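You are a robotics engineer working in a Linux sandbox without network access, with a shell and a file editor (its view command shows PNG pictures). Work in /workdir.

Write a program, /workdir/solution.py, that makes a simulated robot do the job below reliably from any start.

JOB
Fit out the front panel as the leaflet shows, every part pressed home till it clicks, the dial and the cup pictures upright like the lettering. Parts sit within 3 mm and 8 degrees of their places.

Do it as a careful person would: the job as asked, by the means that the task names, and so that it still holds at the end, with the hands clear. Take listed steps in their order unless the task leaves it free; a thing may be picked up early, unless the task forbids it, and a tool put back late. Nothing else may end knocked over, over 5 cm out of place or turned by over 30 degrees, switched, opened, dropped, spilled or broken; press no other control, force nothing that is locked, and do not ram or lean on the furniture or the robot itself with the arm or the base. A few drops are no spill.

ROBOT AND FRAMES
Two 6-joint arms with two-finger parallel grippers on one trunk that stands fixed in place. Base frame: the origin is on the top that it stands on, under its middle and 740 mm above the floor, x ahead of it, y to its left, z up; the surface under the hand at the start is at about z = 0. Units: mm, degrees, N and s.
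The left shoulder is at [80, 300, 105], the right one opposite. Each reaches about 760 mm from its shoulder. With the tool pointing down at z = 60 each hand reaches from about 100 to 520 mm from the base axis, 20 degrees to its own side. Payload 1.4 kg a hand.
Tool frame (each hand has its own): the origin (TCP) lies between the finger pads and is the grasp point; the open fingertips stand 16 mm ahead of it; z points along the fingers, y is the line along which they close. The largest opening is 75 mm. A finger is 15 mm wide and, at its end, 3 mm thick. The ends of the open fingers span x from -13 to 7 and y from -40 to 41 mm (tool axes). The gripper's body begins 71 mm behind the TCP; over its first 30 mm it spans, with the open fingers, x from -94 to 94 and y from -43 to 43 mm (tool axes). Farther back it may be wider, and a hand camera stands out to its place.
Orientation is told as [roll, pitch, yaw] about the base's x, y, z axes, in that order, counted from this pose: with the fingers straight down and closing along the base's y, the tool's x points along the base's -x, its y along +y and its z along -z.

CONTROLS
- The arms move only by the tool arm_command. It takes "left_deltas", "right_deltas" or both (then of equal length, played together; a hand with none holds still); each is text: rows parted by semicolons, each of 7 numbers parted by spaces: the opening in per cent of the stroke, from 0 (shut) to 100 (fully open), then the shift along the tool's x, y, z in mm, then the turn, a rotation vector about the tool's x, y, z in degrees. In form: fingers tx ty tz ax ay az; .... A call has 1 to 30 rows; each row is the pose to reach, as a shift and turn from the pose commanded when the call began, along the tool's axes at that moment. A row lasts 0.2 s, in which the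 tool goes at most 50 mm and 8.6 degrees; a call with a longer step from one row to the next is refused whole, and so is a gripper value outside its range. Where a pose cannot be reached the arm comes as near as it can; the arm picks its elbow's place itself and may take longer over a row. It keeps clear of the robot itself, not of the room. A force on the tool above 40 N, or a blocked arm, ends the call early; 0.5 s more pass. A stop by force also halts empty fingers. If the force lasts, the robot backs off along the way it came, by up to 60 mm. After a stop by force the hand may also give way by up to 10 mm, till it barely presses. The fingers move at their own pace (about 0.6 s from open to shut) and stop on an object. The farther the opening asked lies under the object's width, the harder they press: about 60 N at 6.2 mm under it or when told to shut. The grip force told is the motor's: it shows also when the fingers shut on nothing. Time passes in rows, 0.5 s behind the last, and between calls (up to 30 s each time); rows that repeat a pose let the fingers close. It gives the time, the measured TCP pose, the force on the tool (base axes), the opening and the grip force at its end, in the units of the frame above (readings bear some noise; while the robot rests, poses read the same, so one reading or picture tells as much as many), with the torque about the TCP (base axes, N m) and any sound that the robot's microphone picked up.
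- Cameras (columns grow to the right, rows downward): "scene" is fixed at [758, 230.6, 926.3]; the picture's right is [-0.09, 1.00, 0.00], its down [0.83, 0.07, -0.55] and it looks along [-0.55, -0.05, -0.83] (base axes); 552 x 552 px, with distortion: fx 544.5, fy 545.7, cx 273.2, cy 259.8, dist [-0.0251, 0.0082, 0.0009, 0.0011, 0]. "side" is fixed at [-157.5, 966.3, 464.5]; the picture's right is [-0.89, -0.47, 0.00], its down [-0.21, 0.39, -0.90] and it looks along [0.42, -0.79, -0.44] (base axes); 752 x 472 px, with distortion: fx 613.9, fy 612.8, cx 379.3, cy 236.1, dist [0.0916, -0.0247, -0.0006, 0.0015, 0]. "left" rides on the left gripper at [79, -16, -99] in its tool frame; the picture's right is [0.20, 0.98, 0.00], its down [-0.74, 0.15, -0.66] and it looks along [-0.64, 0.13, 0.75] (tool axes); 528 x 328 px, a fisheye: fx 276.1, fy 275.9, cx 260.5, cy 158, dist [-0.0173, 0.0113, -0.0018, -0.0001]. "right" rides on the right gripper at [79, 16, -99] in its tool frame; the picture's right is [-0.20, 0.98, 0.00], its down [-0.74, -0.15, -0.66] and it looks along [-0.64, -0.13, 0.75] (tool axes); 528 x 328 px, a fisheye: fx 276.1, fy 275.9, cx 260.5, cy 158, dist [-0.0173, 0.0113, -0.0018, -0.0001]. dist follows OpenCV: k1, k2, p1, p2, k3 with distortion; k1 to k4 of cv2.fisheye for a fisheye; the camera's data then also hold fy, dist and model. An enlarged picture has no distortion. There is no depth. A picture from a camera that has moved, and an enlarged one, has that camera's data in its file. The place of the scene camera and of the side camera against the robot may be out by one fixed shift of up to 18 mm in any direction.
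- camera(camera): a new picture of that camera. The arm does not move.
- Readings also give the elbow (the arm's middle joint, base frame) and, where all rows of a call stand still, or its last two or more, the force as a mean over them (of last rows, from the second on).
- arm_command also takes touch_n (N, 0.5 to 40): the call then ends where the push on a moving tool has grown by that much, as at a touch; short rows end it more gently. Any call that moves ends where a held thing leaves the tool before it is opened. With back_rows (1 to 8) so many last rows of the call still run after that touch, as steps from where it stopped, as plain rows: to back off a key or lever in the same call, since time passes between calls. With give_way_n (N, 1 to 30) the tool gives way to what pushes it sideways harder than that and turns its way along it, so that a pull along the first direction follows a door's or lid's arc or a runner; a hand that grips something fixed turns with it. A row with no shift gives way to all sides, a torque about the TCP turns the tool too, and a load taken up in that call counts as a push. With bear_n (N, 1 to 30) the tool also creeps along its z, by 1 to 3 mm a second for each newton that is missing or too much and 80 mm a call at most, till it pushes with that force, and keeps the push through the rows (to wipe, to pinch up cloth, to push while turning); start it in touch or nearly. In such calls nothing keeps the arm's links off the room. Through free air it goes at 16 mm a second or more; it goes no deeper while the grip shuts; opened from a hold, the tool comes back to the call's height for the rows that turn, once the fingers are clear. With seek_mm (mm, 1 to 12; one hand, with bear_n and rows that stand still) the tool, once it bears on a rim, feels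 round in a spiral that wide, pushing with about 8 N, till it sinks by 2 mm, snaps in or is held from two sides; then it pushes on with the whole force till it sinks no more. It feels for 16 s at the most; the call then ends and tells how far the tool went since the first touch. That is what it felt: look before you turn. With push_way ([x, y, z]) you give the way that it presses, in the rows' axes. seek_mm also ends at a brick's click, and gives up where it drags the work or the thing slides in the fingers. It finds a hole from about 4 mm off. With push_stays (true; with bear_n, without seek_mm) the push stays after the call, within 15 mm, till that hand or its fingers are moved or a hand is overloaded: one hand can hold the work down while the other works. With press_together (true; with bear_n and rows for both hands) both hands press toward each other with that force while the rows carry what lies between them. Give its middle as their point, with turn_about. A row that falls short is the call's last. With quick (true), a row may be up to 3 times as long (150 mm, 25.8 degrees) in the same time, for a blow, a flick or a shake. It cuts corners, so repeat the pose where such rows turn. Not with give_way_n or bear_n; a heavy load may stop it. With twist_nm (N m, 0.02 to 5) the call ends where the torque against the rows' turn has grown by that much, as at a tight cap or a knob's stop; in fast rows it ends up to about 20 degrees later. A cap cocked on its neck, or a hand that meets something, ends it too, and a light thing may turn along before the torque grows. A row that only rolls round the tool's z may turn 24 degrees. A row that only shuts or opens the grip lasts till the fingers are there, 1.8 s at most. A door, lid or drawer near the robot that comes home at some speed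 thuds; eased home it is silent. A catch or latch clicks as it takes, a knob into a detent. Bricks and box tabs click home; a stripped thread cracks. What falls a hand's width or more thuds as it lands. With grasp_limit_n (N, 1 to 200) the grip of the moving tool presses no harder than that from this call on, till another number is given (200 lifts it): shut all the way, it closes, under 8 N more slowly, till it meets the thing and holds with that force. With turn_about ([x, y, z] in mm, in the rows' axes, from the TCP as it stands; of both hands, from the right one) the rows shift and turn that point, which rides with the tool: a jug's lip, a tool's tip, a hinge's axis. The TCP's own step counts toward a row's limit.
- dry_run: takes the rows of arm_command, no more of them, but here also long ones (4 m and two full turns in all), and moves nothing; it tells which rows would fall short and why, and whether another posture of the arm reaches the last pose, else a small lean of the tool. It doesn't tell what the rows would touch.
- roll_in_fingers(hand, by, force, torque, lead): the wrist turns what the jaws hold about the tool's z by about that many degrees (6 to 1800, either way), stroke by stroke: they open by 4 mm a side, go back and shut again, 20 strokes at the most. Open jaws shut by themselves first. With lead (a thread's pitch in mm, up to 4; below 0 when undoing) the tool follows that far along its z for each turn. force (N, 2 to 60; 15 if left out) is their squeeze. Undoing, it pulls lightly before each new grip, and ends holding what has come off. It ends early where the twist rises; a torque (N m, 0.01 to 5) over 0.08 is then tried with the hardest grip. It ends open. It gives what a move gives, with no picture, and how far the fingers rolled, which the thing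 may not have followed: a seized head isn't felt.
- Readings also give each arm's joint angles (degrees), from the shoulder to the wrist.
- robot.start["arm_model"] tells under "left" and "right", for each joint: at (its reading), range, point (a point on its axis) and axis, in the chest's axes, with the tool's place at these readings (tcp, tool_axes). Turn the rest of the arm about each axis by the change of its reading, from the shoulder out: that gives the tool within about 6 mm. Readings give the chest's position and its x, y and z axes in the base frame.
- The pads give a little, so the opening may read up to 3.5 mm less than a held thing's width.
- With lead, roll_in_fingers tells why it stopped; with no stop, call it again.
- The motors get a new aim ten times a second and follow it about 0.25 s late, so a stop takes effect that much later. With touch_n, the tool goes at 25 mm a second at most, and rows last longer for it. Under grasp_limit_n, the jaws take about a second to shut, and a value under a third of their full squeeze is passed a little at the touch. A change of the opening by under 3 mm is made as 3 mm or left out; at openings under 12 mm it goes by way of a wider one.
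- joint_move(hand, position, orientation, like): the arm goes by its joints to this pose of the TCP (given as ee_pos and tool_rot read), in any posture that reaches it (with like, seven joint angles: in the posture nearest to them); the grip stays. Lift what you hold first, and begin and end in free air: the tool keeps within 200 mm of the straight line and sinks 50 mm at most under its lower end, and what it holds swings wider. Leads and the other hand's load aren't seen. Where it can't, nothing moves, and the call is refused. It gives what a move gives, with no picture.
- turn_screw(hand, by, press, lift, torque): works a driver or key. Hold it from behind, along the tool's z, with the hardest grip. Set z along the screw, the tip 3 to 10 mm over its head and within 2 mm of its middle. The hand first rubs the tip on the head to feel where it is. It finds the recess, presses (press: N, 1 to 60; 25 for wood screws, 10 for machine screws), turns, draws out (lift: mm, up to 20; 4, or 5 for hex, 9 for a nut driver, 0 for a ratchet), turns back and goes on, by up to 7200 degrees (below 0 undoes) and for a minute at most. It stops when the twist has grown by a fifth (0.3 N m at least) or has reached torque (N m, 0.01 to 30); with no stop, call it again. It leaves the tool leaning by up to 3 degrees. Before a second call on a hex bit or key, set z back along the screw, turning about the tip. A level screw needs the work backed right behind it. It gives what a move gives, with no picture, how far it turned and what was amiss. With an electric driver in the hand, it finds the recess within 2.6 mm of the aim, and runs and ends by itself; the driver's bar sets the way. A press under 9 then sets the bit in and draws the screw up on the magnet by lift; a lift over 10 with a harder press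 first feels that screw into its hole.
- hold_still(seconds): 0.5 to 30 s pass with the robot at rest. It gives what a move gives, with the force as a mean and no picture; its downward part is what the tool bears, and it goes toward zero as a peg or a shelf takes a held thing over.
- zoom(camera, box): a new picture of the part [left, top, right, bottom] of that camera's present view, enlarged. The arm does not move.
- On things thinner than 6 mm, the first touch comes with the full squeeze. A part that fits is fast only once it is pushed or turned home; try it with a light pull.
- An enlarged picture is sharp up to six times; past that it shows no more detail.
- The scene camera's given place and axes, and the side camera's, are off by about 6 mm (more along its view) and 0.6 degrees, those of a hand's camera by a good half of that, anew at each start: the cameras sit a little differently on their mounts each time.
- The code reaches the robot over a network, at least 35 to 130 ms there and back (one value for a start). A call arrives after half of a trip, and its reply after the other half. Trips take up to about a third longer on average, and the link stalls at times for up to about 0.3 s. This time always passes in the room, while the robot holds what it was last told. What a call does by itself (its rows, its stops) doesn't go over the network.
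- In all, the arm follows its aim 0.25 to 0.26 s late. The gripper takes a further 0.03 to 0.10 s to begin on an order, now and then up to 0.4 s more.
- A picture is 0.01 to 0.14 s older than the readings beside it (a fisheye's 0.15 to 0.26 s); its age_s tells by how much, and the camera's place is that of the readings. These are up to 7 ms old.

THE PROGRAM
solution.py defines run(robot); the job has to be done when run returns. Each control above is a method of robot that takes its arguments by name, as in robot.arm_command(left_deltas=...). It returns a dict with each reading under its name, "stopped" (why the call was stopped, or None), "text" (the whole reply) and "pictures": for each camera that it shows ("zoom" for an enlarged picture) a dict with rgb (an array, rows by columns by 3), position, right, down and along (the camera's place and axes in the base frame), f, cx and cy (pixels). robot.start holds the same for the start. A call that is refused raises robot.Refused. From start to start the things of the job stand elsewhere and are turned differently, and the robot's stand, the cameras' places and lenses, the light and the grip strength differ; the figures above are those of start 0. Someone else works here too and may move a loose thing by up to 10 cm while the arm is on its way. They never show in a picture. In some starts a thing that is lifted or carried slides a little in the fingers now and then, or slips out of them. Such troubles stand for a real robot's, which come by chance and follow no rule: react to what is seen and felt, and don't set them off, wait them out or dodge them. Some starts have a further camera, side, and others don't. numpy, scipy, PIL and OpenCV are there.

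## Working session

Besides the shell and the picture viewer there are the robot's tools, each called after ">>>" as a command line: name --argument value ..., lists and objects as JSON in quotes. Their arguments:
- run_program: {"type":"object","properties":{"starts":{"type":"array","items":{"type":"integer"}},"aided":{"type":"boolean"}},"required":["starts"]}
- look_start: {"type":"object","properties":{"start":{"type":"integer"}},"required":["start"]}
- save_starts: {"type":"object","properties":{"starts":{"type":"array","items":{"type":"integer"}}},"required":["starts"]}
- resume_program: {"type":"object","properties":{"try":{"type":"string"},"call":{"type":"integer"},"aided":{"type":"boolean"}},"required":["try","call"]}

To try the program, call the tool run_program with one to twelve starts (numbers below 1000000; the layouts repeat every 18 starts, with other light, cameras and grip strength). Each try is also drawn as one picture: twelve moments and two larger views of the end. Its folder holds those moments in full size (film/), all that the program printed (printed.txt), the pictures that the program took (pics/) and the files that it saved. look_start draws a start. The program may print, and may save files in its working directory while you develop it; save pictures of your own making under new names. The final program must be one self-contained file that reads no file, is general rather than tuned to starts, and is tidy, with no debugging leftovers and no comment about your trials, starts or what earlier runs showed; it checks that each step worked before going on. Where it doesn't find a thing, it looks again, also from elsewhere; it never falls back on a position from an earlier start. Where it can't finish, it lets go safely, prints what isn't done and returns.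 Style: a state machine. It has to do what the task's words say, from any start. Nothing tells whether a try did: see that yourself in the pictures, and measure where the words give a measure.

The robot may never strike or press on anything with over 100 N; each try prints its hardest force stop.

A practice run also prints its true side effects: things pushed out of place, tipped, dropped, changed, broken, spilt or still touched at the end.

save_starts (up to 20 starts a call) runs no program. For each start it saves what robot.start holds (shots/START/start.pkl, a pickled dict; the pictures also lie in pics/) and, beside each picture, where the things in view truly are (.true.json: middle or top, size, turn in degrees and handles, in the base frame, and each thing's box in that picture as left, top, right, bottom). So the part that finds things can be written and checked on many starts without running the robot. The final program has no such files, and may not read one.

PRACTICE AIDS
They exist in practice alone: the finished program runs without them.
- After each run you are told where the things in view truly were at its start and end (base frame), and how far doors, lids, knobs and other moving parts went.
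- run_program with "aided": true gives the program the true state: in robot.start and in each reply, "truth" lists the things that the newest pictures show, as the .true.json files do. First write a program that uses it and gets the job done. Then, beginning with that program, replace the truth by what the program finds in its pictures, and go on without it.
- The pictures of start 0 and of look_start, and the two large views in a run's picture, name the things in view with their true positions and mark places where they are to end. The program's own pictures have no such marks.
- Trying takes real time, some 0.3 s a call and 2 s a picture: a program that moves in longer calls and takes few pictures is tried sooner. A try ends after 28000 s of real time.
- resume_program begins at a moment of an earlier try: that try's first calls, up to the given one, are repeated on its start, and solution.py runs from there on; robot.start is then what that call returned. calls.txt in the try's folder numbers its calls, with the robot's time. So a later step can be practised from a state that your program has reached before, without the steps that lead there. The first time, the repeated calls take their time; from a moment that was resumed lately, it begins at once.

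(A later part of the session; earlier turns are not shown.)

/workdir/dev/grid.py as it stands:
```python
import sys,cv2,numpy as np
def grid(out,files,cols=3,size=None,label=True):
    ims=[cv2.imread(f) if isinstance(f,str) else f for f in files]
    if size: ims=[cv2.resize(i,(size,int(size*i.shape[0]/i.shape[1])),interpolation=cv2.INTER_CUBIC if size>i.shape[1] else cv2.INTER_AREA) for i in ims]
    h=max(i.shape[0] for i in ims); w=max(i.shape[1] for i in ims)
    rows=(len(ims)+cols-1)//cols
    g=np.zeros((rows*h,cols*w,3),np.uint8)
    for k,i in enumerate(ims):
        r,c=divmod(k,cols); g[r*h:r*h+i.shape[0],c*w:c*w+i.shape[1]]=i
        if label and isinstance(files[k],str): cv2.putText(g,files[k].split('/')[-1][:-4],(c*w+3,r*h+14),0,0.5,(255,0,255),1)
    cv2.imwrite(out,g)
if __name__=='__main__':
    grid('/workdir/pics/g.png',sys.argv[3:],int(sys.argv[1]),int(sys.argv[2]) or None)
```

```bash
cd /workdir && cat src/m_bench.py
```

```text
# --------------------------------------------------------------------------- what is known of the bench
class Bench:
    """Both arms, and all that their cameras have found."""
    RINGS = [((-12, 88, 99), (105, 70, 35, 0, -35, -70)), ((-10, 78, 92), (-62, -32, -2, 28, 58, 88))]

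    def __init__(self, robot):
        self.arms, self.parts = [Arm(robot, hand) for hand in ("left", "right")], parts_in_order()
        self.stand = stand_shape([arm.kin.base for arm in self.arms])
        self.calibration = self.leaflet = self.ground = None
        self.shots, self.spots, self.looks, self.taken = [], [], [], []

    def seat(self, part):
        return self.calibration.panel() @ part.seat

    def clicks(self):
        return sum(arm.clicks for arm in self.arms)

    def place_of(self, part):
        return self.seat(part) if part.home else part.pose

    def fixtures(self):
        things = [(self.stand, np.eye(4))] + ([(PANEL, self.calibration.panel())] if self.calibration else [])
        return things + ([] if self.leaflet is None else [(LEAFLET, self.leaflet)])

    def known_parts(self, but=None):
        return [(part.shape, self.place_of(part)) for part in self.parts if part is not but and self.place_of(part) is not None]

    def screens(self, shot, but=None):
        back = inv(shot.pose)
        return [(shape, back @ T, 1.5) for shape, T in self.known_parts(but)]

    def terrain(self, arm, but=None):
        """All that this arm has to keep clear of, with the other arm parked. The bench ends behind the leaflet."""
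        terrain = Terrain(self.ground and self.ground.heights)
        for shape, T in [(PANEL, self.calibration.panel())] + self.known_parts(but):
            terrain.add(shape, T)
        for x in SHAFT_X:
            terrain.stack(apply(self.calibration.panel(), circle(22, 0, x)), PANEL_TOP + 21)
        if self.leaflet is not None:
            for depth in range(0, 140, 3):
                terrain.stack(apply(self.leaflet, rect(430, 196 - depth, 0, 0, 96 + depth / 2)), 2 * depth + 6)
            terrain.stack(apply(self.leaflet, rect(2400, 600, 0, 0, 555)), 400)
        unfound = {cue for part in self.parts if part.pose is None for cue in part.cues}
        for spot in self.spots:
            if spot.strength > (0.3 if spot.cue in unfound - {"dark", "white"} else 0.65 if spot.cue == "dark" else 9):
                terrain.stack(circle(26, 0, *spot.point[:2]), 31)
        for other in self.arms:
            if other is not arm:
                hand, joints, _ = other.kin.chain(self.parked(other))
                terrain.stack(np.vstack([circle(190, 0, *joints[0, :2]), circle(170, 0, *joints[2, :2]), circle(220, 0, *hand[:2, 3])]), 500)
        return terrain

    def free_spots(self, but):
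        """Points of bare mat for putting a part down: at three distances from each arm, and where both reach."""
        taken = self.terrain(None, but).heights[::Overhead.CELL, ::Overhead.CELL] > 0
        room = cv2.distanceTransform((self.ground.mat & ~taken).astype(np.uint8), cv2.DIST_L2, 5) * Overhead.CELL
        reach = [Overhead.distance(arm.kin.base) for arm in self.arms]
        cost = shortfall(room, 85, 22) + 1e3 * (room < 38) + Overhead.distance(self.calibration.place) / 150 + shortfall(Overhead.distance((0, 0)), 200, 30)
        cost += 1e3 * (np.indices(room.shape)[0] * Overhead.CELL + Terrain.CORNER[0] < 20)
        for point in self.taken:
            cost += 1e3 * (Overhead.distance(point) < 50)
        wishes = [((r - radius) / 25) ** 2 for r in reach for radius in (230, 310, 390)] + [shortfall(far, np.maximum(*reach), 30) for far in (340, 420)]
        spots = []
        for wish in wishes:
            i, j = np.unravel_index((cost + wish).argmin(), cost.shape)
            if cost[i, j] < 1e3 and all(np.linalg.norm(Overhead.place(i, j) - spot[:2]) > 25 for spot in spots):
                spots.append(np.append(Overhead.place(i, j), 0.0))
        return spots

    @staticmethod
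    def parked(arm):
        return tucked(100 * arm.side)

    def travel(self, arm, goal, but=None, load=None):
        """Moves an arm to these angles, clear of everything, once the other arm is out of the way."""
        for mover, q in ((other, self.parked(other)) for other in self.arms if other is not arm):
            if np.abs(mover.q - q).max() > 8:
                self._travel(mover, q, None, None)
        self._travel(arm, goal, but, load)

    def _travel(self, arm, goal, but, load):
        path = None if np.isnan(goal).any() else route(arm, self.terrain(arm, but), goal, load)
        if path is None:
            raise NoWay("no free way")
        arm.anchor()
        arm.follow(path)

    def view(self, point, facing=None, used=(), arms=None):
        """Brings a camera to where it sees a point well; returns that arm."""
        views = [(*viewpoint(arm, self.terrain(arm), point, facing, used), arm) for arm in arms or self.arms]
        cost, T, arm = min(views, key=lambda v: v[0])
        if cost > 5000:
            raise NoWay("no place to look from")
        arm.opening = OPEN
        self.travel(arm, arm.angles_for(T))
        return arm

    def sweep(self, offset):
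        """Takes pictures all round each arm, from close above its base."""
        self.shots, self.looks, self.taken = [], [], []
        for arm in self.arms:
            arm.opening = OPEN
            if self.ground:
                self.travel(arm, self.parked(arm))
            for posture, azimuths in self.RINGS:
                for azimuth in azimuths:
                    arm.follow([np.array([(azimuth + offset) * arm.side, *posture, 0.0, 0.0])])
                    self.shots.append(arm.zoom((100, 0, 428, 328)))
            arm.follow([self.parked(arm)])

    def comb(self, offset):
        """Adds steep pictures of the bench all round the panel, which show less glare than those of the sweep."""
        wanted = (Overhead.distance(self.calibration.place) < 560) & (np.min([Overhead.distance(arm.kin.base) for arm in self.arms], 0) < 680)
        wanted &= smooth(self.ground.clutter, 30) < 0.3
        for j in range(offset // Overhead.CELL % 75, Overhead.SIZE[1], 75):
            for i in range(175 + offset // Overhead.CELL % 75, Overhead.SIZE[0], 75):
                point = np.append(Overhead.place(i, j), 10.0)
                if wanted[i, j]:
                    with contextlib.suppress(NoWay):
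                        self.shots.append(self.view(point).look(point, 330))

    def find_panel(self):
        """Finds the panel in the sweep's pictures, and learns from them what it can about the arms."""
        x, y, yaw = guess_panel(self.shots, [(self.stand, np.eye(4))])[1:]

        def showing(guess):
            def share(shot):
                T = inv(shot.pose) @ guess.panel()
                return np.sum(250 / np.linalg.norm(apply(T, Matches(shot, PANEL, T, 3, 6.0, [shot.hand()]).pts), axis=1))
            return [shot for shot in sorted(self.shots, key=share, reverse=True) if share(shot) > 30]
        guesses = [Calibration(self.arms, x, y, yaw + flip, self.calibration) for flip in (0, 180)]
        self.calibration = max(guesses, key=lambda guess: sum(guess.fit(shot).merit for shot in showing(guess)[:5]))
        return sum(self.see_panel(shot) for shot in showing(self.calibration)) >= 2

    def calibrate(self, arm):
        """Looks at the near stretch of the panel from several sides."""
        points = sorted(apply(self.calibration.panel(), [(x, 0, 0) for x in (-140, -70, 0, 70, 140)]), key=lambda p: np.linalg.norm(p - arm.kin.base))
        ways = []
        for point in (points[0], points[0], points[2], points[1]):
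            self.view(point, used=[point + way for way in ways], arms=[arm])
            shot = arm.look(point, 220)
            ways.append(shot.pose[:3, 3] - point)
            self.see_panel(shot)

    def see_panel(self, shot):
        return self.calibration.update(shot, self.calibration.fit(shot, self.screens(shot)))

    def map_ground(self):
        self.leaflet = None
        self.leaflet = guess_leaflet(self.shots, self.fixtures(), self.calibration.panel())
        hidden = self.fixtures() + self.known_parts()
        self.ground = Ground(self.shots, hidden, [arm.kin.base for arm in self.arms])
        self.spots = find_spots(self.shots, hidden, self.ground, self.calibration.place)

    def sight(self, shot, part, point, reach):
        """The best sighting of a part near a point: on the bench or, once it has been handled, on the panel."""
        panel, screens = self.calibration.panel(), [shot.hand(), *self.screens(shot, part)]
        beyond = (np.abs(apply(inv(panel), point))[:2] - (220, 55)).max()
        found = []
        if beyond > -reach:
            found.append(search(shot, part, np.append(point[:2], 14), reach, screens + [(PANEL, inv(shot.pose) @ panel, 1)]))
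        if beyond < reach and part.handled:
            found.append(search(shot, part, np.append(point[:2], PANEL_TOP + 12), reach, screens, PANEL_TOP))
        return max((s for s in found if s), key=lambda s: (s.good, s.evidence), default=None)

    def sight_again(self, shot, part):
        """The pose of a part that should lie about where it was last seen; None if it doesn't.

        The flatter the view, the more the earlier sighting has to tell how far off the part is.
        """
        back, point, eye = inv(shot.pose), part.pose[:3, 3], shot.pose[:3, 3]
        screens = [shot.hand(), (PANEL, back @ self.calibration.panel(), 0.5), *self.screens(shot, part)]
        window = Window(shot, apply(back, point), part.shape.radius + 16, part.shape.radius / 15, screens)
        start = pose((back @ part.pose)[:3, :3], unit(window.slide(part.shape, back @ part.pose)[1]) * np.linalg.norm(point - eye))
        steep = unit(eye - point)[2] > 0.55
        sighting = Sighting(shot, part, start, near(start, (4, 4, 3, 4, 4, 10) if steep else (2, 2, 2, 1, 1, 3), back[:3, :3]), screens)
        if not steep:
            return sighting.pose if sighting.fair and apart(sighting.pose, part.pose)[0] < 7 else None
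        if sighting.good and apply(part.pose, part.shape.verts)[:, 2].min() < 15 and point[2] < PANEL_TOP:
            sighting = best_lying([sighting], screens)
        if sighting.quality < part.least + 0.12:
            sighting = max(sighting, self.sight(shot, part, point, 25) or sighting, key=lambda s: s.evidence)
        same = sighting.sure or part.turned_by(sighting.pose, part.pose) < 20
        return sighting.pose if sighting.good and same else None

    def sight_seated(self, shot, part, seat):
        """The best sighting of a part that stands in its seat, or has begun to."""
        back = inv(shot.pose)
        screens = [shot.hand(), (PANEL, back @ seat @ inv(part.seat), 0.3), *self.screens(shot, part)]
        home, best = part.seated(part.pose, seat), None
        for start in [raised(home, z) for z in np.arange(0, part.entry, 3.0)] + [part.pose]:
            sighting = Sighting(shot, part, back @ start, near(back @ start, (0.5, 0.5, 3, 3, 3, 6), back[:3, :3]), screens)
            best = sighting if best is None or sighting.evidence > best.evidence else best
            if best.quality > 0.7:
                break
        return best

    def bare(self, shot, point, screens):
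        """Whether a picture shows only mat around a point."""
        pts = apply(inv(shot.pose), np.vstack([circle(dia, 0, *point[:2]) for dia in (14, 28, 42, 56)]))
        pts = pts[shot.shows(pts, [shot.hand(3), *((shape, T, 3) for shape, T, _ in screens)])]
        return len(pts) < 10 or np.mean(likeness(colour_features(shot.sample(shot.pixels(pts))), "mat") < 0.15) < 0.12

    def make_sure(self, sighting):
        """The pose of a part whose picture wasn't seen, after looks from other sides; None if it isn't that part."""
        part, seen = sighting.part, [sighting]
        eyes = [sighting.shot.pose[:3, 3]]
        for _ in range(3):
            point, face = seen[-1].pose[:3, 3], seen[-1].pose[:3, 2]
            side = unit((face if abs(face[2]) < 0.7 else point - np.mean(eyes, 0)) * (1, 1, 0))
            if any(unit(eye - point) @ side > 0.45 for eye in eyes):
                side = unit((point - np.mean(eyes, 0)) * (1, 1, 0))
            shot = self.view(point, unit(side + 0.5 * EZ), eyes).look(point, 130)
            eyes.append(shot.pose[:3, 3])
            sighting = self.sight(shot, part, point, 15)
            if sighting and sighting.sure:
                return sighting.pose
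            if sighting and sighting.good:
                seen.append(sighting)
            elif len(eyes) - len(seen) > 1:
                return None
        best = max(seen, key=lambda s: s.quality)
        if best.quality < part.least_blank:
            return None
        return min((best.pose, best.pose @ turn(180, 0, 0)), key=lambda T: max(unit(eye - T[:3, 3]) @ T[:3, 2] for eye in eyes))

    def look_around(self, part, point):
        """The pose of a part that lies at a point or within a hand's width of it; None if it isn't seen there."""
        eyes = []
        for _ in range(3):
            arm = self.view(point, used=eyes)
            shot = arm.look(point, 140)
            eyes.append(shot.pose[:3, 3])
            sighting = self.sight(shot, part, point, 30)
            if not (sighting and sighting.good):
                sighting = self.sight(arm.look(point, 400), part, point, 115)
                if not sighting or sighting.quality < part.least / 2:
                    continue
                there = sighting.pose[:3, 3]
                sighting = self.sight(self.view(there).look(there, 140), part, there, 30)
            found = sighting and sighting.good and (sighting.pose if sighting.sure else self.make_sure(sighting))
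            if isinstance(found, np.ndarray):
                return found
        return None

    def visit_spots(self, part, most):
        """The pose of a part, from looks at so many of the spots that may be it; None if it is at none of them."""
        tried, doubtful = [T[:3, 3] for _, T in self.known_parts(part)], []
        for spot in (spot for spot in self.spots if spot.cue in part.cues):
            if most == 0 or any(math.hypot(*(spot.point - point)[:2]) < 27 for point in tried):
                continue
            tried.append(spot.point)
            most -= 1
            shot = next((shot for point, shot in self.looks if math.hypot(*(spot.point - point)[:2]) < 25), None)
            try:
                shot = shot or self.view(spot.point).look(spot.point, 170)
            except NoWay:
                continue
            self.looks.append((spot.point, shot))
            sighting = self.sight(shot, part, spot.point, 20 + part.shape.radius)
            if sighting and sighting.quality > part.least / 2 and (sighting.shown < 0.8 or not sighting.good) and sighting.agreement > 0.6:
                there = sighting.pose[:3, 3]
                if np.linalg.norm(there - spot.point) > 25 or sighting.shown < 0.8:
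                    sighting = self.sight(self.view(there).look(there, 140), part, there, 25)
            if sighting and sighting.good:
                doubtful.append(sighting)
                found = sighting.pose if sighting.sure else self.make_sure(doubtful.pop()) if sighting.quality > 0.48 else None
                if found is not None:
                    return found
        return next((T for T in map(self.make_sure, sorted(doubtful, key=lambda s: -s.quality)[:3]) if T is not None), None)
```

```bash
cd /workdir && grep -n -i "orange" runs/023_start51/debug.txt | cut -c1-200 | head -50; cat dev/lg
```

```text
10:88   sight orange lens [ 328. -324.   14.] s0.74 a0.49 q0.29 sh1.0 [ 337.9 -320.5   16.4] up [1.  0.  0.2] flat True v7
11:90   sight orange lens [ 408. -476.   14.] s0.22 a0.13 q0.02 sh1.0 [ 401.7 -488.5   15.3] up [ 1.  -0.  -0.2] flat False v8
12:92   sight orange lens [ 382. -298.   14.] s0.73 a0.49 q0.28 sh1.0 [ 339.5 -320.2   16.3] up [1.  0.  0.2] flat True v9
13:94   sight orange lens [ 398. -340.   14.] s0.16 a0.30 q0.04 sh1.0 [ 351.1 -328.6   15.5] up [ 1.  -0.  -0.2] flat False v10
246:476 == seek orange lens right t 869.90
247:608   sight orange lens [ 328. -328.   14.] s0.61 a0.58 q0.28 sh1.0 [ 337.1 -323.1   16.4] up [1.  0.  0.2] flat True v79
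248:610   sight orange lens [ 394. -340.   14.] s0.29 a0.33 q0.07 sh1.0 [ 351.2 -320.6   15. ] up [ 1.  -0.  -0.3] flat False v80
249:612   sight orange lens [ 374. -296.   14.] s0.53 a0.54 q0.23 sh1.0 [ 335.9 -324.3    9.1] up [ 1. -0. -0.] flat False v81
250:722   sight orange lens [ 326. -326.   14.] s0.61 a0.59 q0.28 sh1.0 [ 337.2 -323.1   16.4] up [ 1.  -0.1  0.2] flat True v82
251:724   sight orange lens [ 396. -338.   14.] s0.01 a0.00 q0.00 sh0.7 [ 359.8 -379.3   21. ] up [ 0. -0.  1.] flat False v83
252:726   sight orange lens [ 382. -298.   14.] s0.44 a0.29 q0.10 sh1.0 [ 349.7 -320.6   13.5] up [ 0.9 -0.1 -0.3] flat False v84
253:853   sight orange lens [ 326. -326.   14.] s0.61 a0.60 q0.29 sh1.0 [ 337.2 -323.    16.3] up [ 1.  -0.1  0.2] flat True v85
254:855   sight orange lens [ 376. -296.   14.] s0.57 a0.51 q0.23 sh1.0 [ 337.  -322.1   16.2] up [1.  0.  0.2] flat True v86
255:857   sight orange lens [ 392. -338.   14.] s0.12 a0.29 q0.03 sh1.0 [ 353.4 -325.3   14.9] up [ 1.  -0.  -0.2] flat False v87
256:857 == finish orange lens right t 1508.80
257:858 == report orange lens right t 1513.00
#!/bin/sh
# lg RUN PATTERN [FROM TO]
sed 's/  */ /g; s/\[ /[/g' /workdir/runs/$1/debug.txt | awk -v a=${3:-0} -v b=${4:-99999} '$1>=a && $1<=b' | grep -E "$2" | cut -c1-${W:-170}
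```

```bash
cd /workdir && python3 dev/grid.py 3 400 runs/023_start51/v007.jpg runs/023_start51/v009.jpg runs/023_start51/v079.jpg runs/023_start51/v081.jpg runs/023_start51/v085.jpg runs/023_start51/v086.jpg; cat src/h_parts.py; grep -n "TONE" src/*.py | head -20
```

```text
# --------------------------------------------------------------------------- what each part is and how it may be held
def tipped(degrees, toward=0.0):
    """The direction that lies this far from a part's z, toward that bearing."""
    return rot((0, 0, toward)) @ rot((0, degrees, 0)) @ EZ


class Part:
    """A part to be fitted.

    seat: its pose on the panel when it is home. entry: its height above the seat when its foot meets the rim.
    loose: the greatest such height at which it may be let go. spins: turns about its z that leave it as it was.
    rests: its directions that point up when it lies flat; leans: those when it lies on the edge of something.
    pinches: bearing, width and height of the lines along which the fingers may close; they reach depth farther.
    Those at another height than the first are for tight places.
    top: where it is pressed. cues: the kinds of spot that may be this part. least: the quality from which a sighting counts,
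    least_blank: that for one without its picture. end_on: the angle from its z within which its head hides the rest of it.
    """
    spins, depth, drop_tilt, weight = [0], 5.0, 15.0, 0.0
    pictured, round, tries, least, least_blank, end_on = False, False, 10, 0.3, 0.3, 0

    def __init__(self, name, shape, cues, seat):
        self.name, self.shape, self.cues, self.seat = name, shape, cues, shift(*seat)
        self.pose, self.handled, self.home = None, False, False
        grips = [(turn(0, 0, bearing - 90) @ shift(0, 0, z) @ pose(TOOL_DOWN) @ turn(0, tilt, 0) @ shift(-2, 0, self.depth - 16), width, z)
                 for bearing, width, z in self.pinches for tilt in range(-180, 180, 4)]
        self.grips, self.widths, heights = (np.array(x, float) for x in zip(*grips))
        self.awkward = 7.0 * (heights != heights[0])
        self.turns = np.array([turn(0, 0, a) for a in self.spins])

    def resting(self, up, yaw, point):
        """Its pose with this direction of it pointing up and its lowest corner at the height of the point."""
        R = rot((0, 0, yaw)) @ align(up, EZ)
        return pose(R, point - EZ * (self.shape.verts @ R[2]).min())

    def misfit(self, T, seat):
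        """How far T lies beside and above the seat in mm, and by how many degrees it is tilted and turned."""
        D = inv(seat) @ T
        yaw = rotvec(align(D[:3, 2], EZ) @ D[:3, :3])[2]
        turned = 0.0 if len(self.spins) > 2 else min(abs(wrap(yaw - a)) for a in self.spins)
        return math.hypot(D[0, 3], D[1, 3]), D[2, 3], between(D[:3, 2], EZ), turned

    def seated(self, T, seat):
        """Its pose on the seat that is nearest to T."""
        if len(self.spins) > 2:
            return pose(align(T[:3, 2], seat[:3, 2]) @ T[:3, :3], seat[:3, 3])
        return min(seat @ self.turns, key=lambda home: apart(home, T)[1])

    def fit(self, shot, T, prior, reaches, screens):
        return Fit([shot], self.shape, T, prior, reaches, 1.0, screens)

    def nearest_rest(self, R):
        """The orientation nearest to R in which it lies flat."""
        ups = [rot((0, 0, spin)) @ up for up in self.rests for spin in (range(0, 360, 3) if self.round else self.spins)]
        return align(R @ max(ups, key=lambda up: R[2] @ up), EZ) @ R

    def turned_by(self, A, B):
        """The least angle between two poses of it, as they look."""
        if self.round:
            return between(A[:3, 2], B[:3, 2])
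        return min(angle(A[:3, :3].T @ B[:3, :3] @ spin[:3, :3]) for spin in self.turns)


class Cap(Part):
    pinches = [(0, 22, 0), (90, 20, 0), (180, 22, 0), (270, 20, 0)]
    rests, leans = [EZ, EX, -EX, EY, -EY, -EZ], [tipped(30, a) for a in range(0, 360, 45)]
    entry, loose, depth, top, pictured, tries = 6.7, 3.5, -1.0, 8.5, True, 24

    def __init__(self, colour, x):
        self.spins, self.least_blank = [0, 180] if colour == "red" else [0], 0.52 if colour == "white" else 0.3
        super().__init__(colour + " cap", cap_shape(colour), ["white", "dark"] if colour == "white" else [colour], (x, 0, 8.8))


class Gauge(Part):
    pinches = [(a, 54, 12.5) for a in range(0, 360, 15)]
    rests, leans = [EZ, -EZ] + [tipped(80, a) for a in range(0, 360, 90)], [tipped(20)]
    entry, loose, top, weight, pictured, round, tries, least = 22.1, 12.0, 16.9, 4.0, True, True, 4, 0.5

    def __init__(self):
        super().__init__("gauge", gauge_shape(), ["white", "dark", "black"], (-125, 0, -4.6))

    def fit(self, shot, T, prior, reaches, screens):
        fit = super().fit(shot, T, prior, reaches, screens)
        if not fit.count or between(-fit.T[:3, 3], fit.T[:3, 2]) > 72:
            return fit
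        fit.support *= 0.6
        return max([fit] + [DialFit(shot, start, prior, screens) for start in (T, fit.T)], key=lambda f: f.merit)


class Lens(Part):
    pinches, spins = [(90, 17.5, 9.5), (90, 12, -6)], list(range(0, 360, 15))
    rests, leans = [tipped(81)], [tipped(62), tipped(102), EZ]
    entry, loose, top, drop_tilt, round, end_on = 20.0, 11.0, 17.0, 5.0, True, 24

    def __init__(self, colour, tone, y):
        super().__init__(colour + " lens", lens_shape(tone), [colour, "black"], (100, y, -3))


class Rocker(Part):
    pinches, spins = [(0, 27, 5.5), (90, 35, 5.5), (90, 28, 15), (90, 29, -8)], [0, 180]
    rests, leans = [EZ, tipped(82), tipped(82, 90), -EZ], [tipped(58), tipped(58, 90), tipped(105)]
    entry, loose, top, end_on = 20.0, 11.0, 14.0, 15

    def __init__(self):
        super().__init__("rocker", rocker_shape(), ["red", "black"], (141.8, 0, -3.5))


class Knob(Part):
    pinches, spins = [(90, 42, 0)], list(range(0, 360, 15))
    rests, leans = [EZ, EX, -EZ], [tipped(20)]
    entry, loose, depth, top, round = 14.0, 6.0, 6.0, 14.0, True

    def __init__(self, name, x):
        super().__init__(name, knob_shape(), ["brown"], (x, 0, 20))


def parts_in_order():
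    """The parts in the order of the leaflet's steps."""
    return ([Cap(colour, x) for colour, x in zip(CAP_PICTURES, SOCKET_X)]
            + [Gauge(), Lens("orange", "orange", -22), Lens("green", "lime", 22), Rocker()]
            + [Knob(name, x) for name, x in zip(("steam knob", "water knob"), SHAFT_X)])
src/d_shape.py:5:TONES = {
src/d_shape.py:22:TONE_NAMES = list(TONES)
src/d_shape.py:23:TONE_TABLE = np.array([[*a, *b, tol, lo, hi] for a, b, tol, lo, hi in TONES.values()], np.float32)
src/d_shape.py:34:    u0, v0, u1, v1, tol, lo, hi = np.moveaxis(TONE_TABLE[TONE_NAMES.index(tone) if isinstance(tone, str) else tone], -1, 0)
src/d_shape.py:79:        self.tone, self.outlined, self.opaque, self.verts = TONE_NAMES.index(tone), outlined, opaque, rings.reshape(-1, 3)
src/d_shape.py:102:        self.tone, self.closed, self.near_side = TONE_NAMES.index(tone), closed, near_side
src/d_shape.py:146:                tone[(side < 0).all(1)] = TONE_NAMES.index("chrome")
src/f_fit.py:73:        outer *= (tone != TONE_NAMES.index("chrome"))[:, None]
src/i_terrain.py:22:            self.stack(pts, pts[:, 2].max() + (3 if solid.tone == TONE_NAMES.index("chrome") else 0))
src/l_sight.py:29:            like = 0.25 if TONE_NAMES[tone] == "chrome" else self.like(tone)
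src/l_sight.py:70:        likes = np.array([(window.like(tone)[m].mean(), m.sum() ** 0.5) for tone, m in masks.items() if TONE_NAMES[tone] != "chrome"])
src/l_sight.py:73:            colours = sum(np.minimum(1.0, window.like(tone) * 14 - 5)[m].sum() if TONE_NAMES[tone] != "chrome" else 0.0 for tone, m in masks.items())
```

View /workdir/pics/g.png

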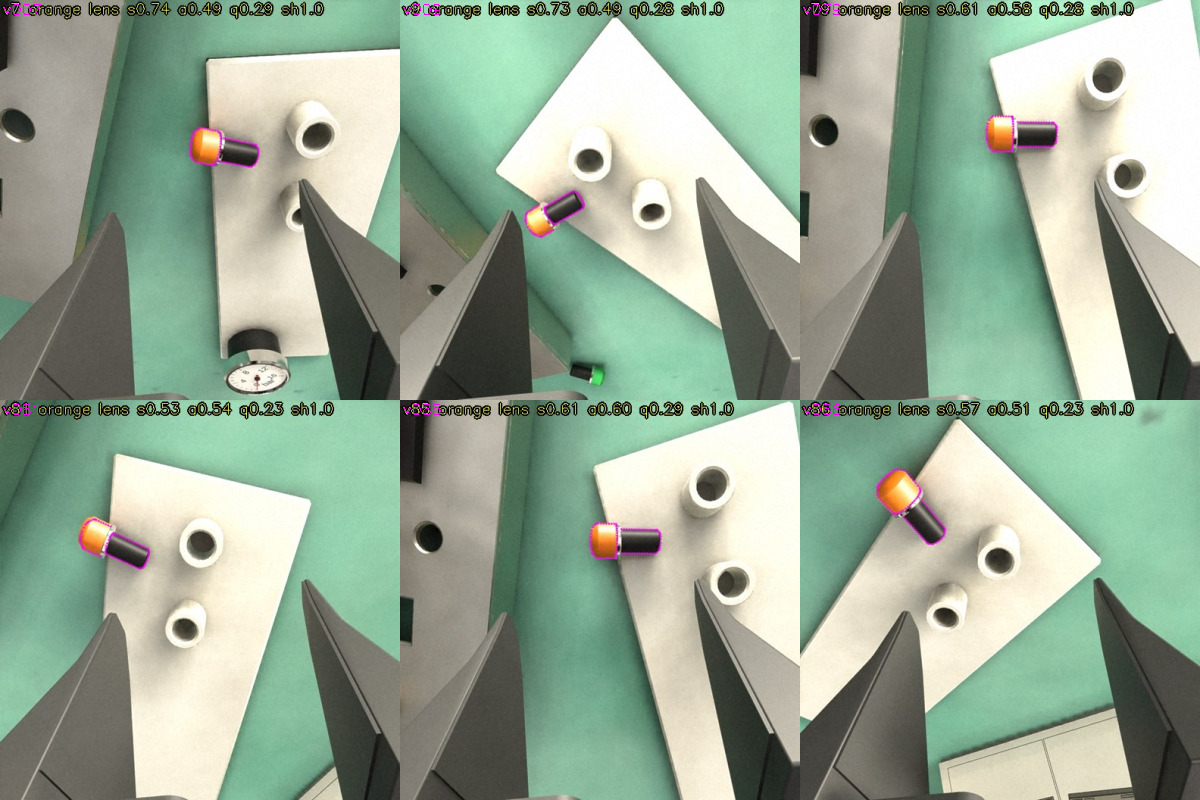

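```bash
cd /workdir && sed -n 1,45p src/d_shape.py; grep -n "def lens_shape" -A14 src/e_models.py; cat src/c_camera.py; sed -n 1,183p src/f_fit.py
```

```text
# --------------------------------------------------------------------------- colours
# Each tone is a stretch in the plane of log(red/green) and log(blue/green), from shade to full light,
# with its tolerance and its range of log brightness, once the bench's mat is balanced to MAT.
MAT = np.array([102.0, 150.0, 132.0])
TONES = {
    "mat": ((-0.28, -0.12), (-0.45, -0.14), 0.13, 4.1, 6.0),
    "white": ((-0.10, -0.08), (0.03, -0.04), 0.12, 4.5, 6.0),
    "steel": ((-0.05, -0.06), (0.05, -0.04), 0.12, 4.1, 6.0),
    "black": ((-0.10, -0.05), (0.03, -0.02), 0.25, 0.0, 4.2),
    "dark": ((-0.10, -0.05), (0.10, -0.10), 0.22, 0.0, 4.8),
    "ink": ((0.00, 0.00), (0.12, -0.50), 0.30, 0.0, 4.7),
    "chrome": ((0.00, 0.00), (0.01, 0.00), 99.0, 0.0, 9.0),
    "yellow": ((0.05, -0.80), (0.20, -1.40), 0.20, 3.6, 6.0),
    "gold": ((0.10, -0.45), (0.30, -0.80), 0.22, 4.0, 6.0),
    "green": ((-0.65, -0.36), (-1.10, -0.62), 0.19, 3.3, 6.0),
    "lime": ((-0.62, -0.46), (-1.10, -0.75), 0.19, 3.3, 6.0),
    "blue": ((-0.45, 0.33), (-0.65, 0.70), 0.25, 3.5, 6.0),
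    "red": ((0.65, -0.10), (1.50, -0.12), 0.20, 3.6, 6.0),
    "orange": ((0.45, -0.60), (0.75, -1.05), 0.21, 3.6, 6.0),
    "brown": ((0.05, -0.20), (0.68, -0.36), 0.15, 3.5, 5.05),
}
TONE_NAMES = list(TONES)
TONE_TABLE = np.array([[*a, *b, tol, lo, hi] for a, b, tol, lo, hi in TONES.values()], np.float32)


def colour_features(rgb):
    logs = np.log(rgb + np.float32(12))
    return logs[..., 0] - logs[..., 1], logs[..., 2] - logs[..., 1], np.maximum(np.maximum(logs[..., 0], logs[..., 1]), logs[..., 2])


def likeness(features, tone):
    """From 0 to 1, how well colours match a tone (a name, or indices that broadcast against them)."""
    u, v, light = features
    u0, v0, u1, v1, tol, lo, hi = np.moveaxis(TONE_TABLE[TONE_NAMES.index(tone) if isinstance(tone, str) else tone], -1, 0)
    du, dv = u1 - u0, v1 - v0
    s = np.clip(((u - u0) * du + (v - v0) * dv) / (du * du + dv * dv), 0, 1)
    d2 = ((u - u0 - s * du) ** 2 + (v - v0 - s * dv) ** 2) / (tol * tol)
    return np.clip(np.minimum(light - lo, hi - light) * 2.5 + 0.5, 0, 1) / (1 + d2 * d2)


def mat_gain(rgb, previous=None):
    """Gains that bring the mat in this picture to MAT; the previous ones where little of it shows."""
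    x = rgb[::3, ::3].reshape(-1, 3).astype(np.float32) + 1
    mat = (x[:, 1] > 1.15 * x[:, 0]) & (x[:, 1] < 2 * x[:, 0]) & (x[:, 1] > 0.97 * x[:, 2]) & (x[:, 2] > 0.7 * x[:, 1]) & (x[:, 1] > 60)
    if mat.mean() < (0.01 if previous is None else 0.15):
58:def lens_shape(tone):
59-    return Shape([Solid("black", lathe([(9, -17), (11.5, -15.5), (11.5, 3)], 16)),
60-                  Solid("chrome", lathe([(18, 3), (18, 4.8)], 16), outlined=False),
61-                  Solid(tone, lathe([(16.5, 4.8), (16.5, 14.2), (11.9, 16.3), (5, 17)], 16))])
62-
63-
64-def rocker_shape():
65-    def paddle(side):
66-        foot = rect(21, 14, 7.5, 0, 7 * side)
67-        return Solid("red", [foot, np.array([[x, y, 14 + 2.5 * abs(y) / 14] for x, y, _ in foot])])
68-    flange = [bevelled(24.3, 32.2, 3.5, 0.01), bevelled(26.8, 34.7, 4.75, 1.25), bevelled(26.8, 34.7, 6.25, 1.25), bevelled(24.3, 32.2, 7.5, 0.01)]
69-    return Shape([Solid("black", [rect(18.8, 26.8, -16.4), rect(21.2, 29.2, -15.2), rect(21.2, 29.2, 3.5)]),
70-                  Solid("black", flange), paddle(1), paddle(-1)])
71-
72-
# --------------------------------------------------------------------------- pictures
class View:
    """A picture with its camera: T is the camera's pose (x right, y down, z along the view)."""

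    def __init__(self, data):
        self.rgb = data["rgb"]
        self.h, self.w = self.rgb.shape[:2]
        self.T = pose(orthonormal(np.array([data["right"], data["down"], data["along"]], float).T), data["position"])
        self.f = np.array([data["f"], data.get("fy", data["f"])], float)
        self.c = np.array([data["cx"], data["cy"]], float)
        self.dist = None if data.get("dist") is None else np.array(data["dist"], float)
        self.fisheye = data.get("model") == "fisheye"

    def pixels(self, pts):
        """Pixels of points given in the camera's frame."""
        pts = np.asarray(pts, float)
        xy = pts[..., :2] / np.maximum(pts[..., 2:], 1e-3)
        if self.dist is not None:
            r2 = (xy ** 2).sum(-1, keepdims=True)
            k = self.dist
            if self.fisheye:
                t = np.arctan(np.sqrt(r2))
                xy = xy * t * (1 + k[0] * t ** 2 + k[1] * t ** 4 + k[2] * t ** 6 + k[3] * t ** 8) / np.sqrt(r2 + 1e-12)
            else:
                r2 = np.minimum(r2, 1.5)
                xy = xy * (1 + k[0] * r2 + k[1] * r2 ** 2)
        return xy * self.f + self.c

    def rays(self, uv):
        """Directions in the camera's frame for pixels of an enlarged picture."""
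        xy = (np.asarray(uv, float) - self.c) / self.f
        return np.concatenate([xy, np.ones(xy.shape[:-1] + (1,))], -1)

    def inside(self, uv, border=0.0):
        return (uv[..., 0] >= border) & (uv[..., 0] <= self.w - 1 - border) & (uv[..., 1] >= border) & (uv[..., 1] <= self.h - 1 - border)

# --------------------------------------------------------------------------- fitting shapes to pictures
class Shot(View):
    """An enlarged picture of a hand's camera, with balanced colours. Its pose follows what is learnt about the arm."""

    def __init__(self, data, arm):
        super().__init__(data)
        self.arm, self.q, self.width, self.gain = arm, arm.q, arm.width, mat_gain(self.rgb, arm.gain)
        self._errors = None

    @property
    def pose(self):
        if self._errors is not self.arm.errors:
            self._errors, self._tool = self.arm.errors, self.arm.tool(self.q)
        return self._tool @ self.arm.mount

    def hand(self, grow=1.0):
        return finger_shape(round(self.width * 2) / 2), inv(self.arm.mount), grow

    @functools.lru_cache(8)
    def blurred(self, level):
        return cv2.GaussianBlur(self.rgb * self.gain.astype(np.float32), (0, 0), 0.7 * level)

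    def coarse_rays(self):
        return self.rays(np.dstack(np.meshgrid(np.arange(1.5, self.w, 4), np.arange(1.5, self.h, 4))))

    def covered(self, screens):
        """Which of the coarse rays meet these shapes, each given with its pose in the camera's frame and a margin."""
        rays = self.coarse_rays() * 2000
        hit = np.zeros(rays.shape[:2], bool)
        for shape, T, grow in screens:
            hit[~hit] = shape.first_hit(inv(T)[:3, 3], apply(inv(T), rays[~hit]), grow)[0] < 1
        return hit

    def shows(self, pts, screens):
        """Which of these points of the camera's frame are in the picture and behind none of the screens."""
        shown = self.inside(self.pixels(pts), 4) & (pts[..., 2] > 15)
        for shape, T, grow in screens:
            shown[shown] = shape.first_hit(inv(T)[:3, 3], apply(inv(T), pts[shown]), grow)[0] > 1
        return shown

    def sample(self, uv, level=1):
        uv = np.asarray(uv, np.float32)
        flat = uv.reshape(-1, uv.shape[-2], 2)
        return cv2.remap(self.blurred(level), flat[..., 0], flat[..., 1], cv2.INTER_LINEAR, borderMode=cv2.BORDER_REPLICATE).reshape(uv.shape[:-1] + (3,))


class Matches:
    """Points on a shape's edges and where the picture shows those edges, within reach pixels of them."""

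    def __init__(self, shot, shape, T, reach, step, screens=()):
        self.shot, eye = shot, inv(T)[:3, 3]
        edge, share = shape.outline(eye, step)
        pts, tangent = shape.on_edges(edge, share)
        cam = apply(T, pts)
        uv = shot.pixels(cam)
        d = shot.pixels(cam + 0.1 * tangent @ T[:3, :3].T) - uv
        length = np.linalg.norm(d, axis=1)
        keep = shot.shows(cam, screens) & (length * cam[:, 2] > 0.02 * shot.f[0])
        self.edge, self.share, self.pts, uv = edge[keep], share[keep], pts[keep], uv[keep]
        self.normal = np.stack([d[keep, 1], -d[keep, 0]], 1) / length[keep, None]
        self.target, self.weight = uv, np.zeros(len(uv))
        if len(uv):
            self._search(uv, shape.tone[self.edge], reach)

    def _search(self, uv, tone, reach):
        level = 1 if reach <= 12 else 2 if reach <= 30 else 3
        n = int(math.ceil(reach / level)) + 3
        t = np.arange(-n, n + 1) * float(level)
        rgb = self.shot.sample(uv[:, None] + t[None, :, None] * self.normal[:, None], level)
        slope = np.linalg.norm(rgb[:, 2:] - rgb[:, :-2], axis=2)
        like = likeness(colour_features(rgb), tone[:, None])
        inner, outer, mid = np.maximum(like[:, 6:], like[:, 5:-1]), np.minimum(like[:, :-6], like[:, 1:-5]), slope[:, 2:-2]
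        outer *= (tone != TONE_NAMES.index("chrome"))[:, None]
        peak = (mid >= slope[:, 1:-3]) & (mid >= slope[:, 3:-1])
        quality = peak * mid ** 2 / (mid ** 2 + 15.0 ** 2) * (0.05 + 0.95 * inner) * (1 - 0.7 * outer)
        k = (quality * np.exp(-0.5 * (t[3:-3] / reach) ** 2) * mid ** 0.25).argmax(1)
        rows = np.arange(len(uv))
        a, b, c = slope[rows, k + 1], slope[rows, k + 2], slope[rows, k + 3]
        offset = t[k + 3] + level * np.clip(0.5 * (a - c) / np.minimum(a - 2 * b + c, -1e-6), -0.5, 0.5)
        self.target, self.weight = uv + offset[:, None] * self.normal, quality[rows, k]

    def residuals(self, T):
        """Pixels by which the points miss their edges, and how these change with a shift and turn in the shape's axes."""
        cam = apply(T, self.pts)
        g = self.normal * self.shot.f / cam[:, 2:]
        g = np.column_stack([g, -(g * cam[:, :2]).sum(1) / cam[:, 2]]) @ T[:3, :3]
        return ((self.shot.pixels(cam) - self.target) * self.normal).sum(1), np.hstack([g, np.cross(self.pts, g) * math.radians(1)])


def nudged(T, step):
    return T @ pose(rot(step[3:]), step[:3])


def step_between(A, B):
    """The step by which A is nudged to B."""
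    D = inv(A) @ B
    return np.concatenate([D[:3, 3], rotvec(D[:3, :3])])


def offset_from(T, T0, frame=np.eye(3)):
    """Shift and turn of T from T0, along the axes of the given frame."""
    return np.concatenate([(T[:3, 3] - T0[:3, 3]) @ frame, rotvec(T[:3, :3] @ T0[:3, :3].T) @ frame])


def near(T0, sigma, frame=np.eye(3)):
    """A prior for fit: the pose lies within these standard deviations of T0."""
    return lambda T: offset_from(T, T0, frame) / np.asarray(sigma, float)


class Fit:
    """A shape's pose T in the frame of a camera, fitted to one or more pictures that it took from one place.

    support is the share of the shape's visible edges that the pictures bear out, the near ones above all; count is their number.
    """

    def __init__(self, shots, shape, T, prior, reaches, step, screens=()):
        self.T, self.support, self.count, self.cov = T, 0.0, 0, np.eye(6) * 1e4
        for reach in reaches:
            self.matches = [m for m in (Matches(s, shape, self.T, reach, step, screens) for s in shots) if len(m.pts)]
            if sum(len(m.pts) for m in self.matches) < 8:
                return
            for _ in range(3):
                self._improve(prior, reach)
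        r = np.concatenate([m.residuals(self.T)[0] for m in self.matches])
        w = np.concatenate([m.weight for m in self.matches])
        nearness = np.concatenate([apply(self.T, m.pts)[:, 2] ** -2.0 for m in self.matches])
        self.count, self.support = len(r), float(np.average(np.minimum(1.0, w / 0.5) * np.exp(-0.5 * (r / 1.2) ** 2), weights=nearness))

    @property
    def merit(self):
        return self.support * self.count / (self.count + 30.0)

    def _improve(self, prior, reach):
        r, J = (np.concatenate(x) for x in zip(*[m.residuals(self.T) for m in self.matches]))
        scale = max(0.6, reach / 3.5)
        w = np.concatenate([m.weight for m in self.matches]) / (1 + (r / scale) ** 2) ** 2 / (2 * scale) ** 2
        self._step(r, J, w, prior)

    def _step(self, r, J, w, prior):
        p = prior(self.T)
        Jp = np.array([(prior(nudged(self.T, 0.01 * e)) - p) / 0.01 for e in np.eye(6)]).T
        self.cov = np.linalg.inv(J.T @ (J * w[:, None]) + Jp.T @ Jp + 1e-6 * np.eye(6))
        self.T = nudged(self.T, -self.cov @ (J.T @ (w * r) + Jp.T @ p))


class DialFit(Fit):
    """The gauge's pose, fitted to the print on its dial, since its chrome ring shows more edges than it has."""
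    POINTS = np.dstack([*np.meshgrid(DIAL_SPAN, DIAL_SPAN), np.full(DIAL_INK.shape, DIAL_Z)])
    TURNED = [cv2.GaussianBlur(cv2.warpAffine(DIAL_INK, cv2.getRotationMatrix2D((60, 60), -a, 1), (121, 121)), (0, 0), 1.2)[::3, ::3] for a in range(0, 360, 5)]

    def __init__(self, shot, T, prior, screens):
        self.shot, self.T, self.support, self.count, self.cov = shot, T, 0.0, 0, np.eye(6) * 1e4
        self.shown = shot.shows(apply(T, self.POINTS), screens) & (np.hypot(*self.POINTS[..., :2].T) < 22.4)
        if self.shown.sum() < 2500:
            return
        spin = self._spin()
        self.T = T @ spin
        self.shown = shot.shows(apply(self.T, self.POINTS), screens) & (np.hypot(*self.POINTS[..., :2].T) < 22.4)
        for blur in (1.6, 1.6, 1.6, 1.6, 1.1, 1.1, 1.1, 0.7, 0.7, 0.7, 0.45, 0.45, 0.45):
            self._align(blur, lambda T: prior(T @ inv(spin)))
        self.count = int(self.shown.sum() / 30)

    def _ink(self):
        green = self.shot.sample(self.shot.pixels(apply(self.T, self.POINTS)))[..., 1]
        paper = cv2.morphologyEx(green, cv2.MORPH_CLOSE, np.ones((15, 15)))
        return np.clip(1.25 * (1 - green / (paper + 1)) - 0.06, 0, 1) * self.shown

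    def _spin(self):
        """The turn that lays the print on the picture best, with the hub up to 5 mm off."""
        ink = np.pad(cv2.GaussianBlur(self._ink().astype(np.float32), (0, 0), 2)[::3, ::3], 4)
        scores = np.array([cv2.matchTemplate(ink, turned - turned.mean(), cv2.TM_CCORR) for turned in self.TURNED])
        k, v, u = np.unravel_index(scores.argmax(), scores.shape)
        return shift((u - 4) * 3 * DIAL_CELL, (v - 4) * 3 * DIAL_CELL, 0) @ turn(0, 0, 5 * k)

    def _align(self, blur, prior):
        seen, printed = (cv2.GaussianBlur(x.astype(np.float32), (0, 0), blur / DIAL_CELL) for x in (self._ink(), DIAL_INK * self.shown))
        seen *= printed.sum() / max(seen.sum(), 1e-6)
        g = np.dstack(np.gradient((seen + printed) / 2, DIAL_CELL)[::-1])[self.shown]
        pts, r = self.POINTS[self.shown], (seen - printed)[self.shown]
        ray = pts - inv(self.T)[:3, 3]
        g = np.column_stack([g, -(g * ray[:, :2]).sum(1) / ray[:, 2]])
        self.support = max(0.0, float(np.corrcoef(seen[self.shown] + 1e-6 * pts[:, 0], printed[self.shown])[0, 1]))
        self._step(r, np.hstack([g, np.cross(pts, g) * math.radians(1)]), np.full(len(r), 0.012 / blur ** 2 / np.mean(r ** 2)), prior)
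```

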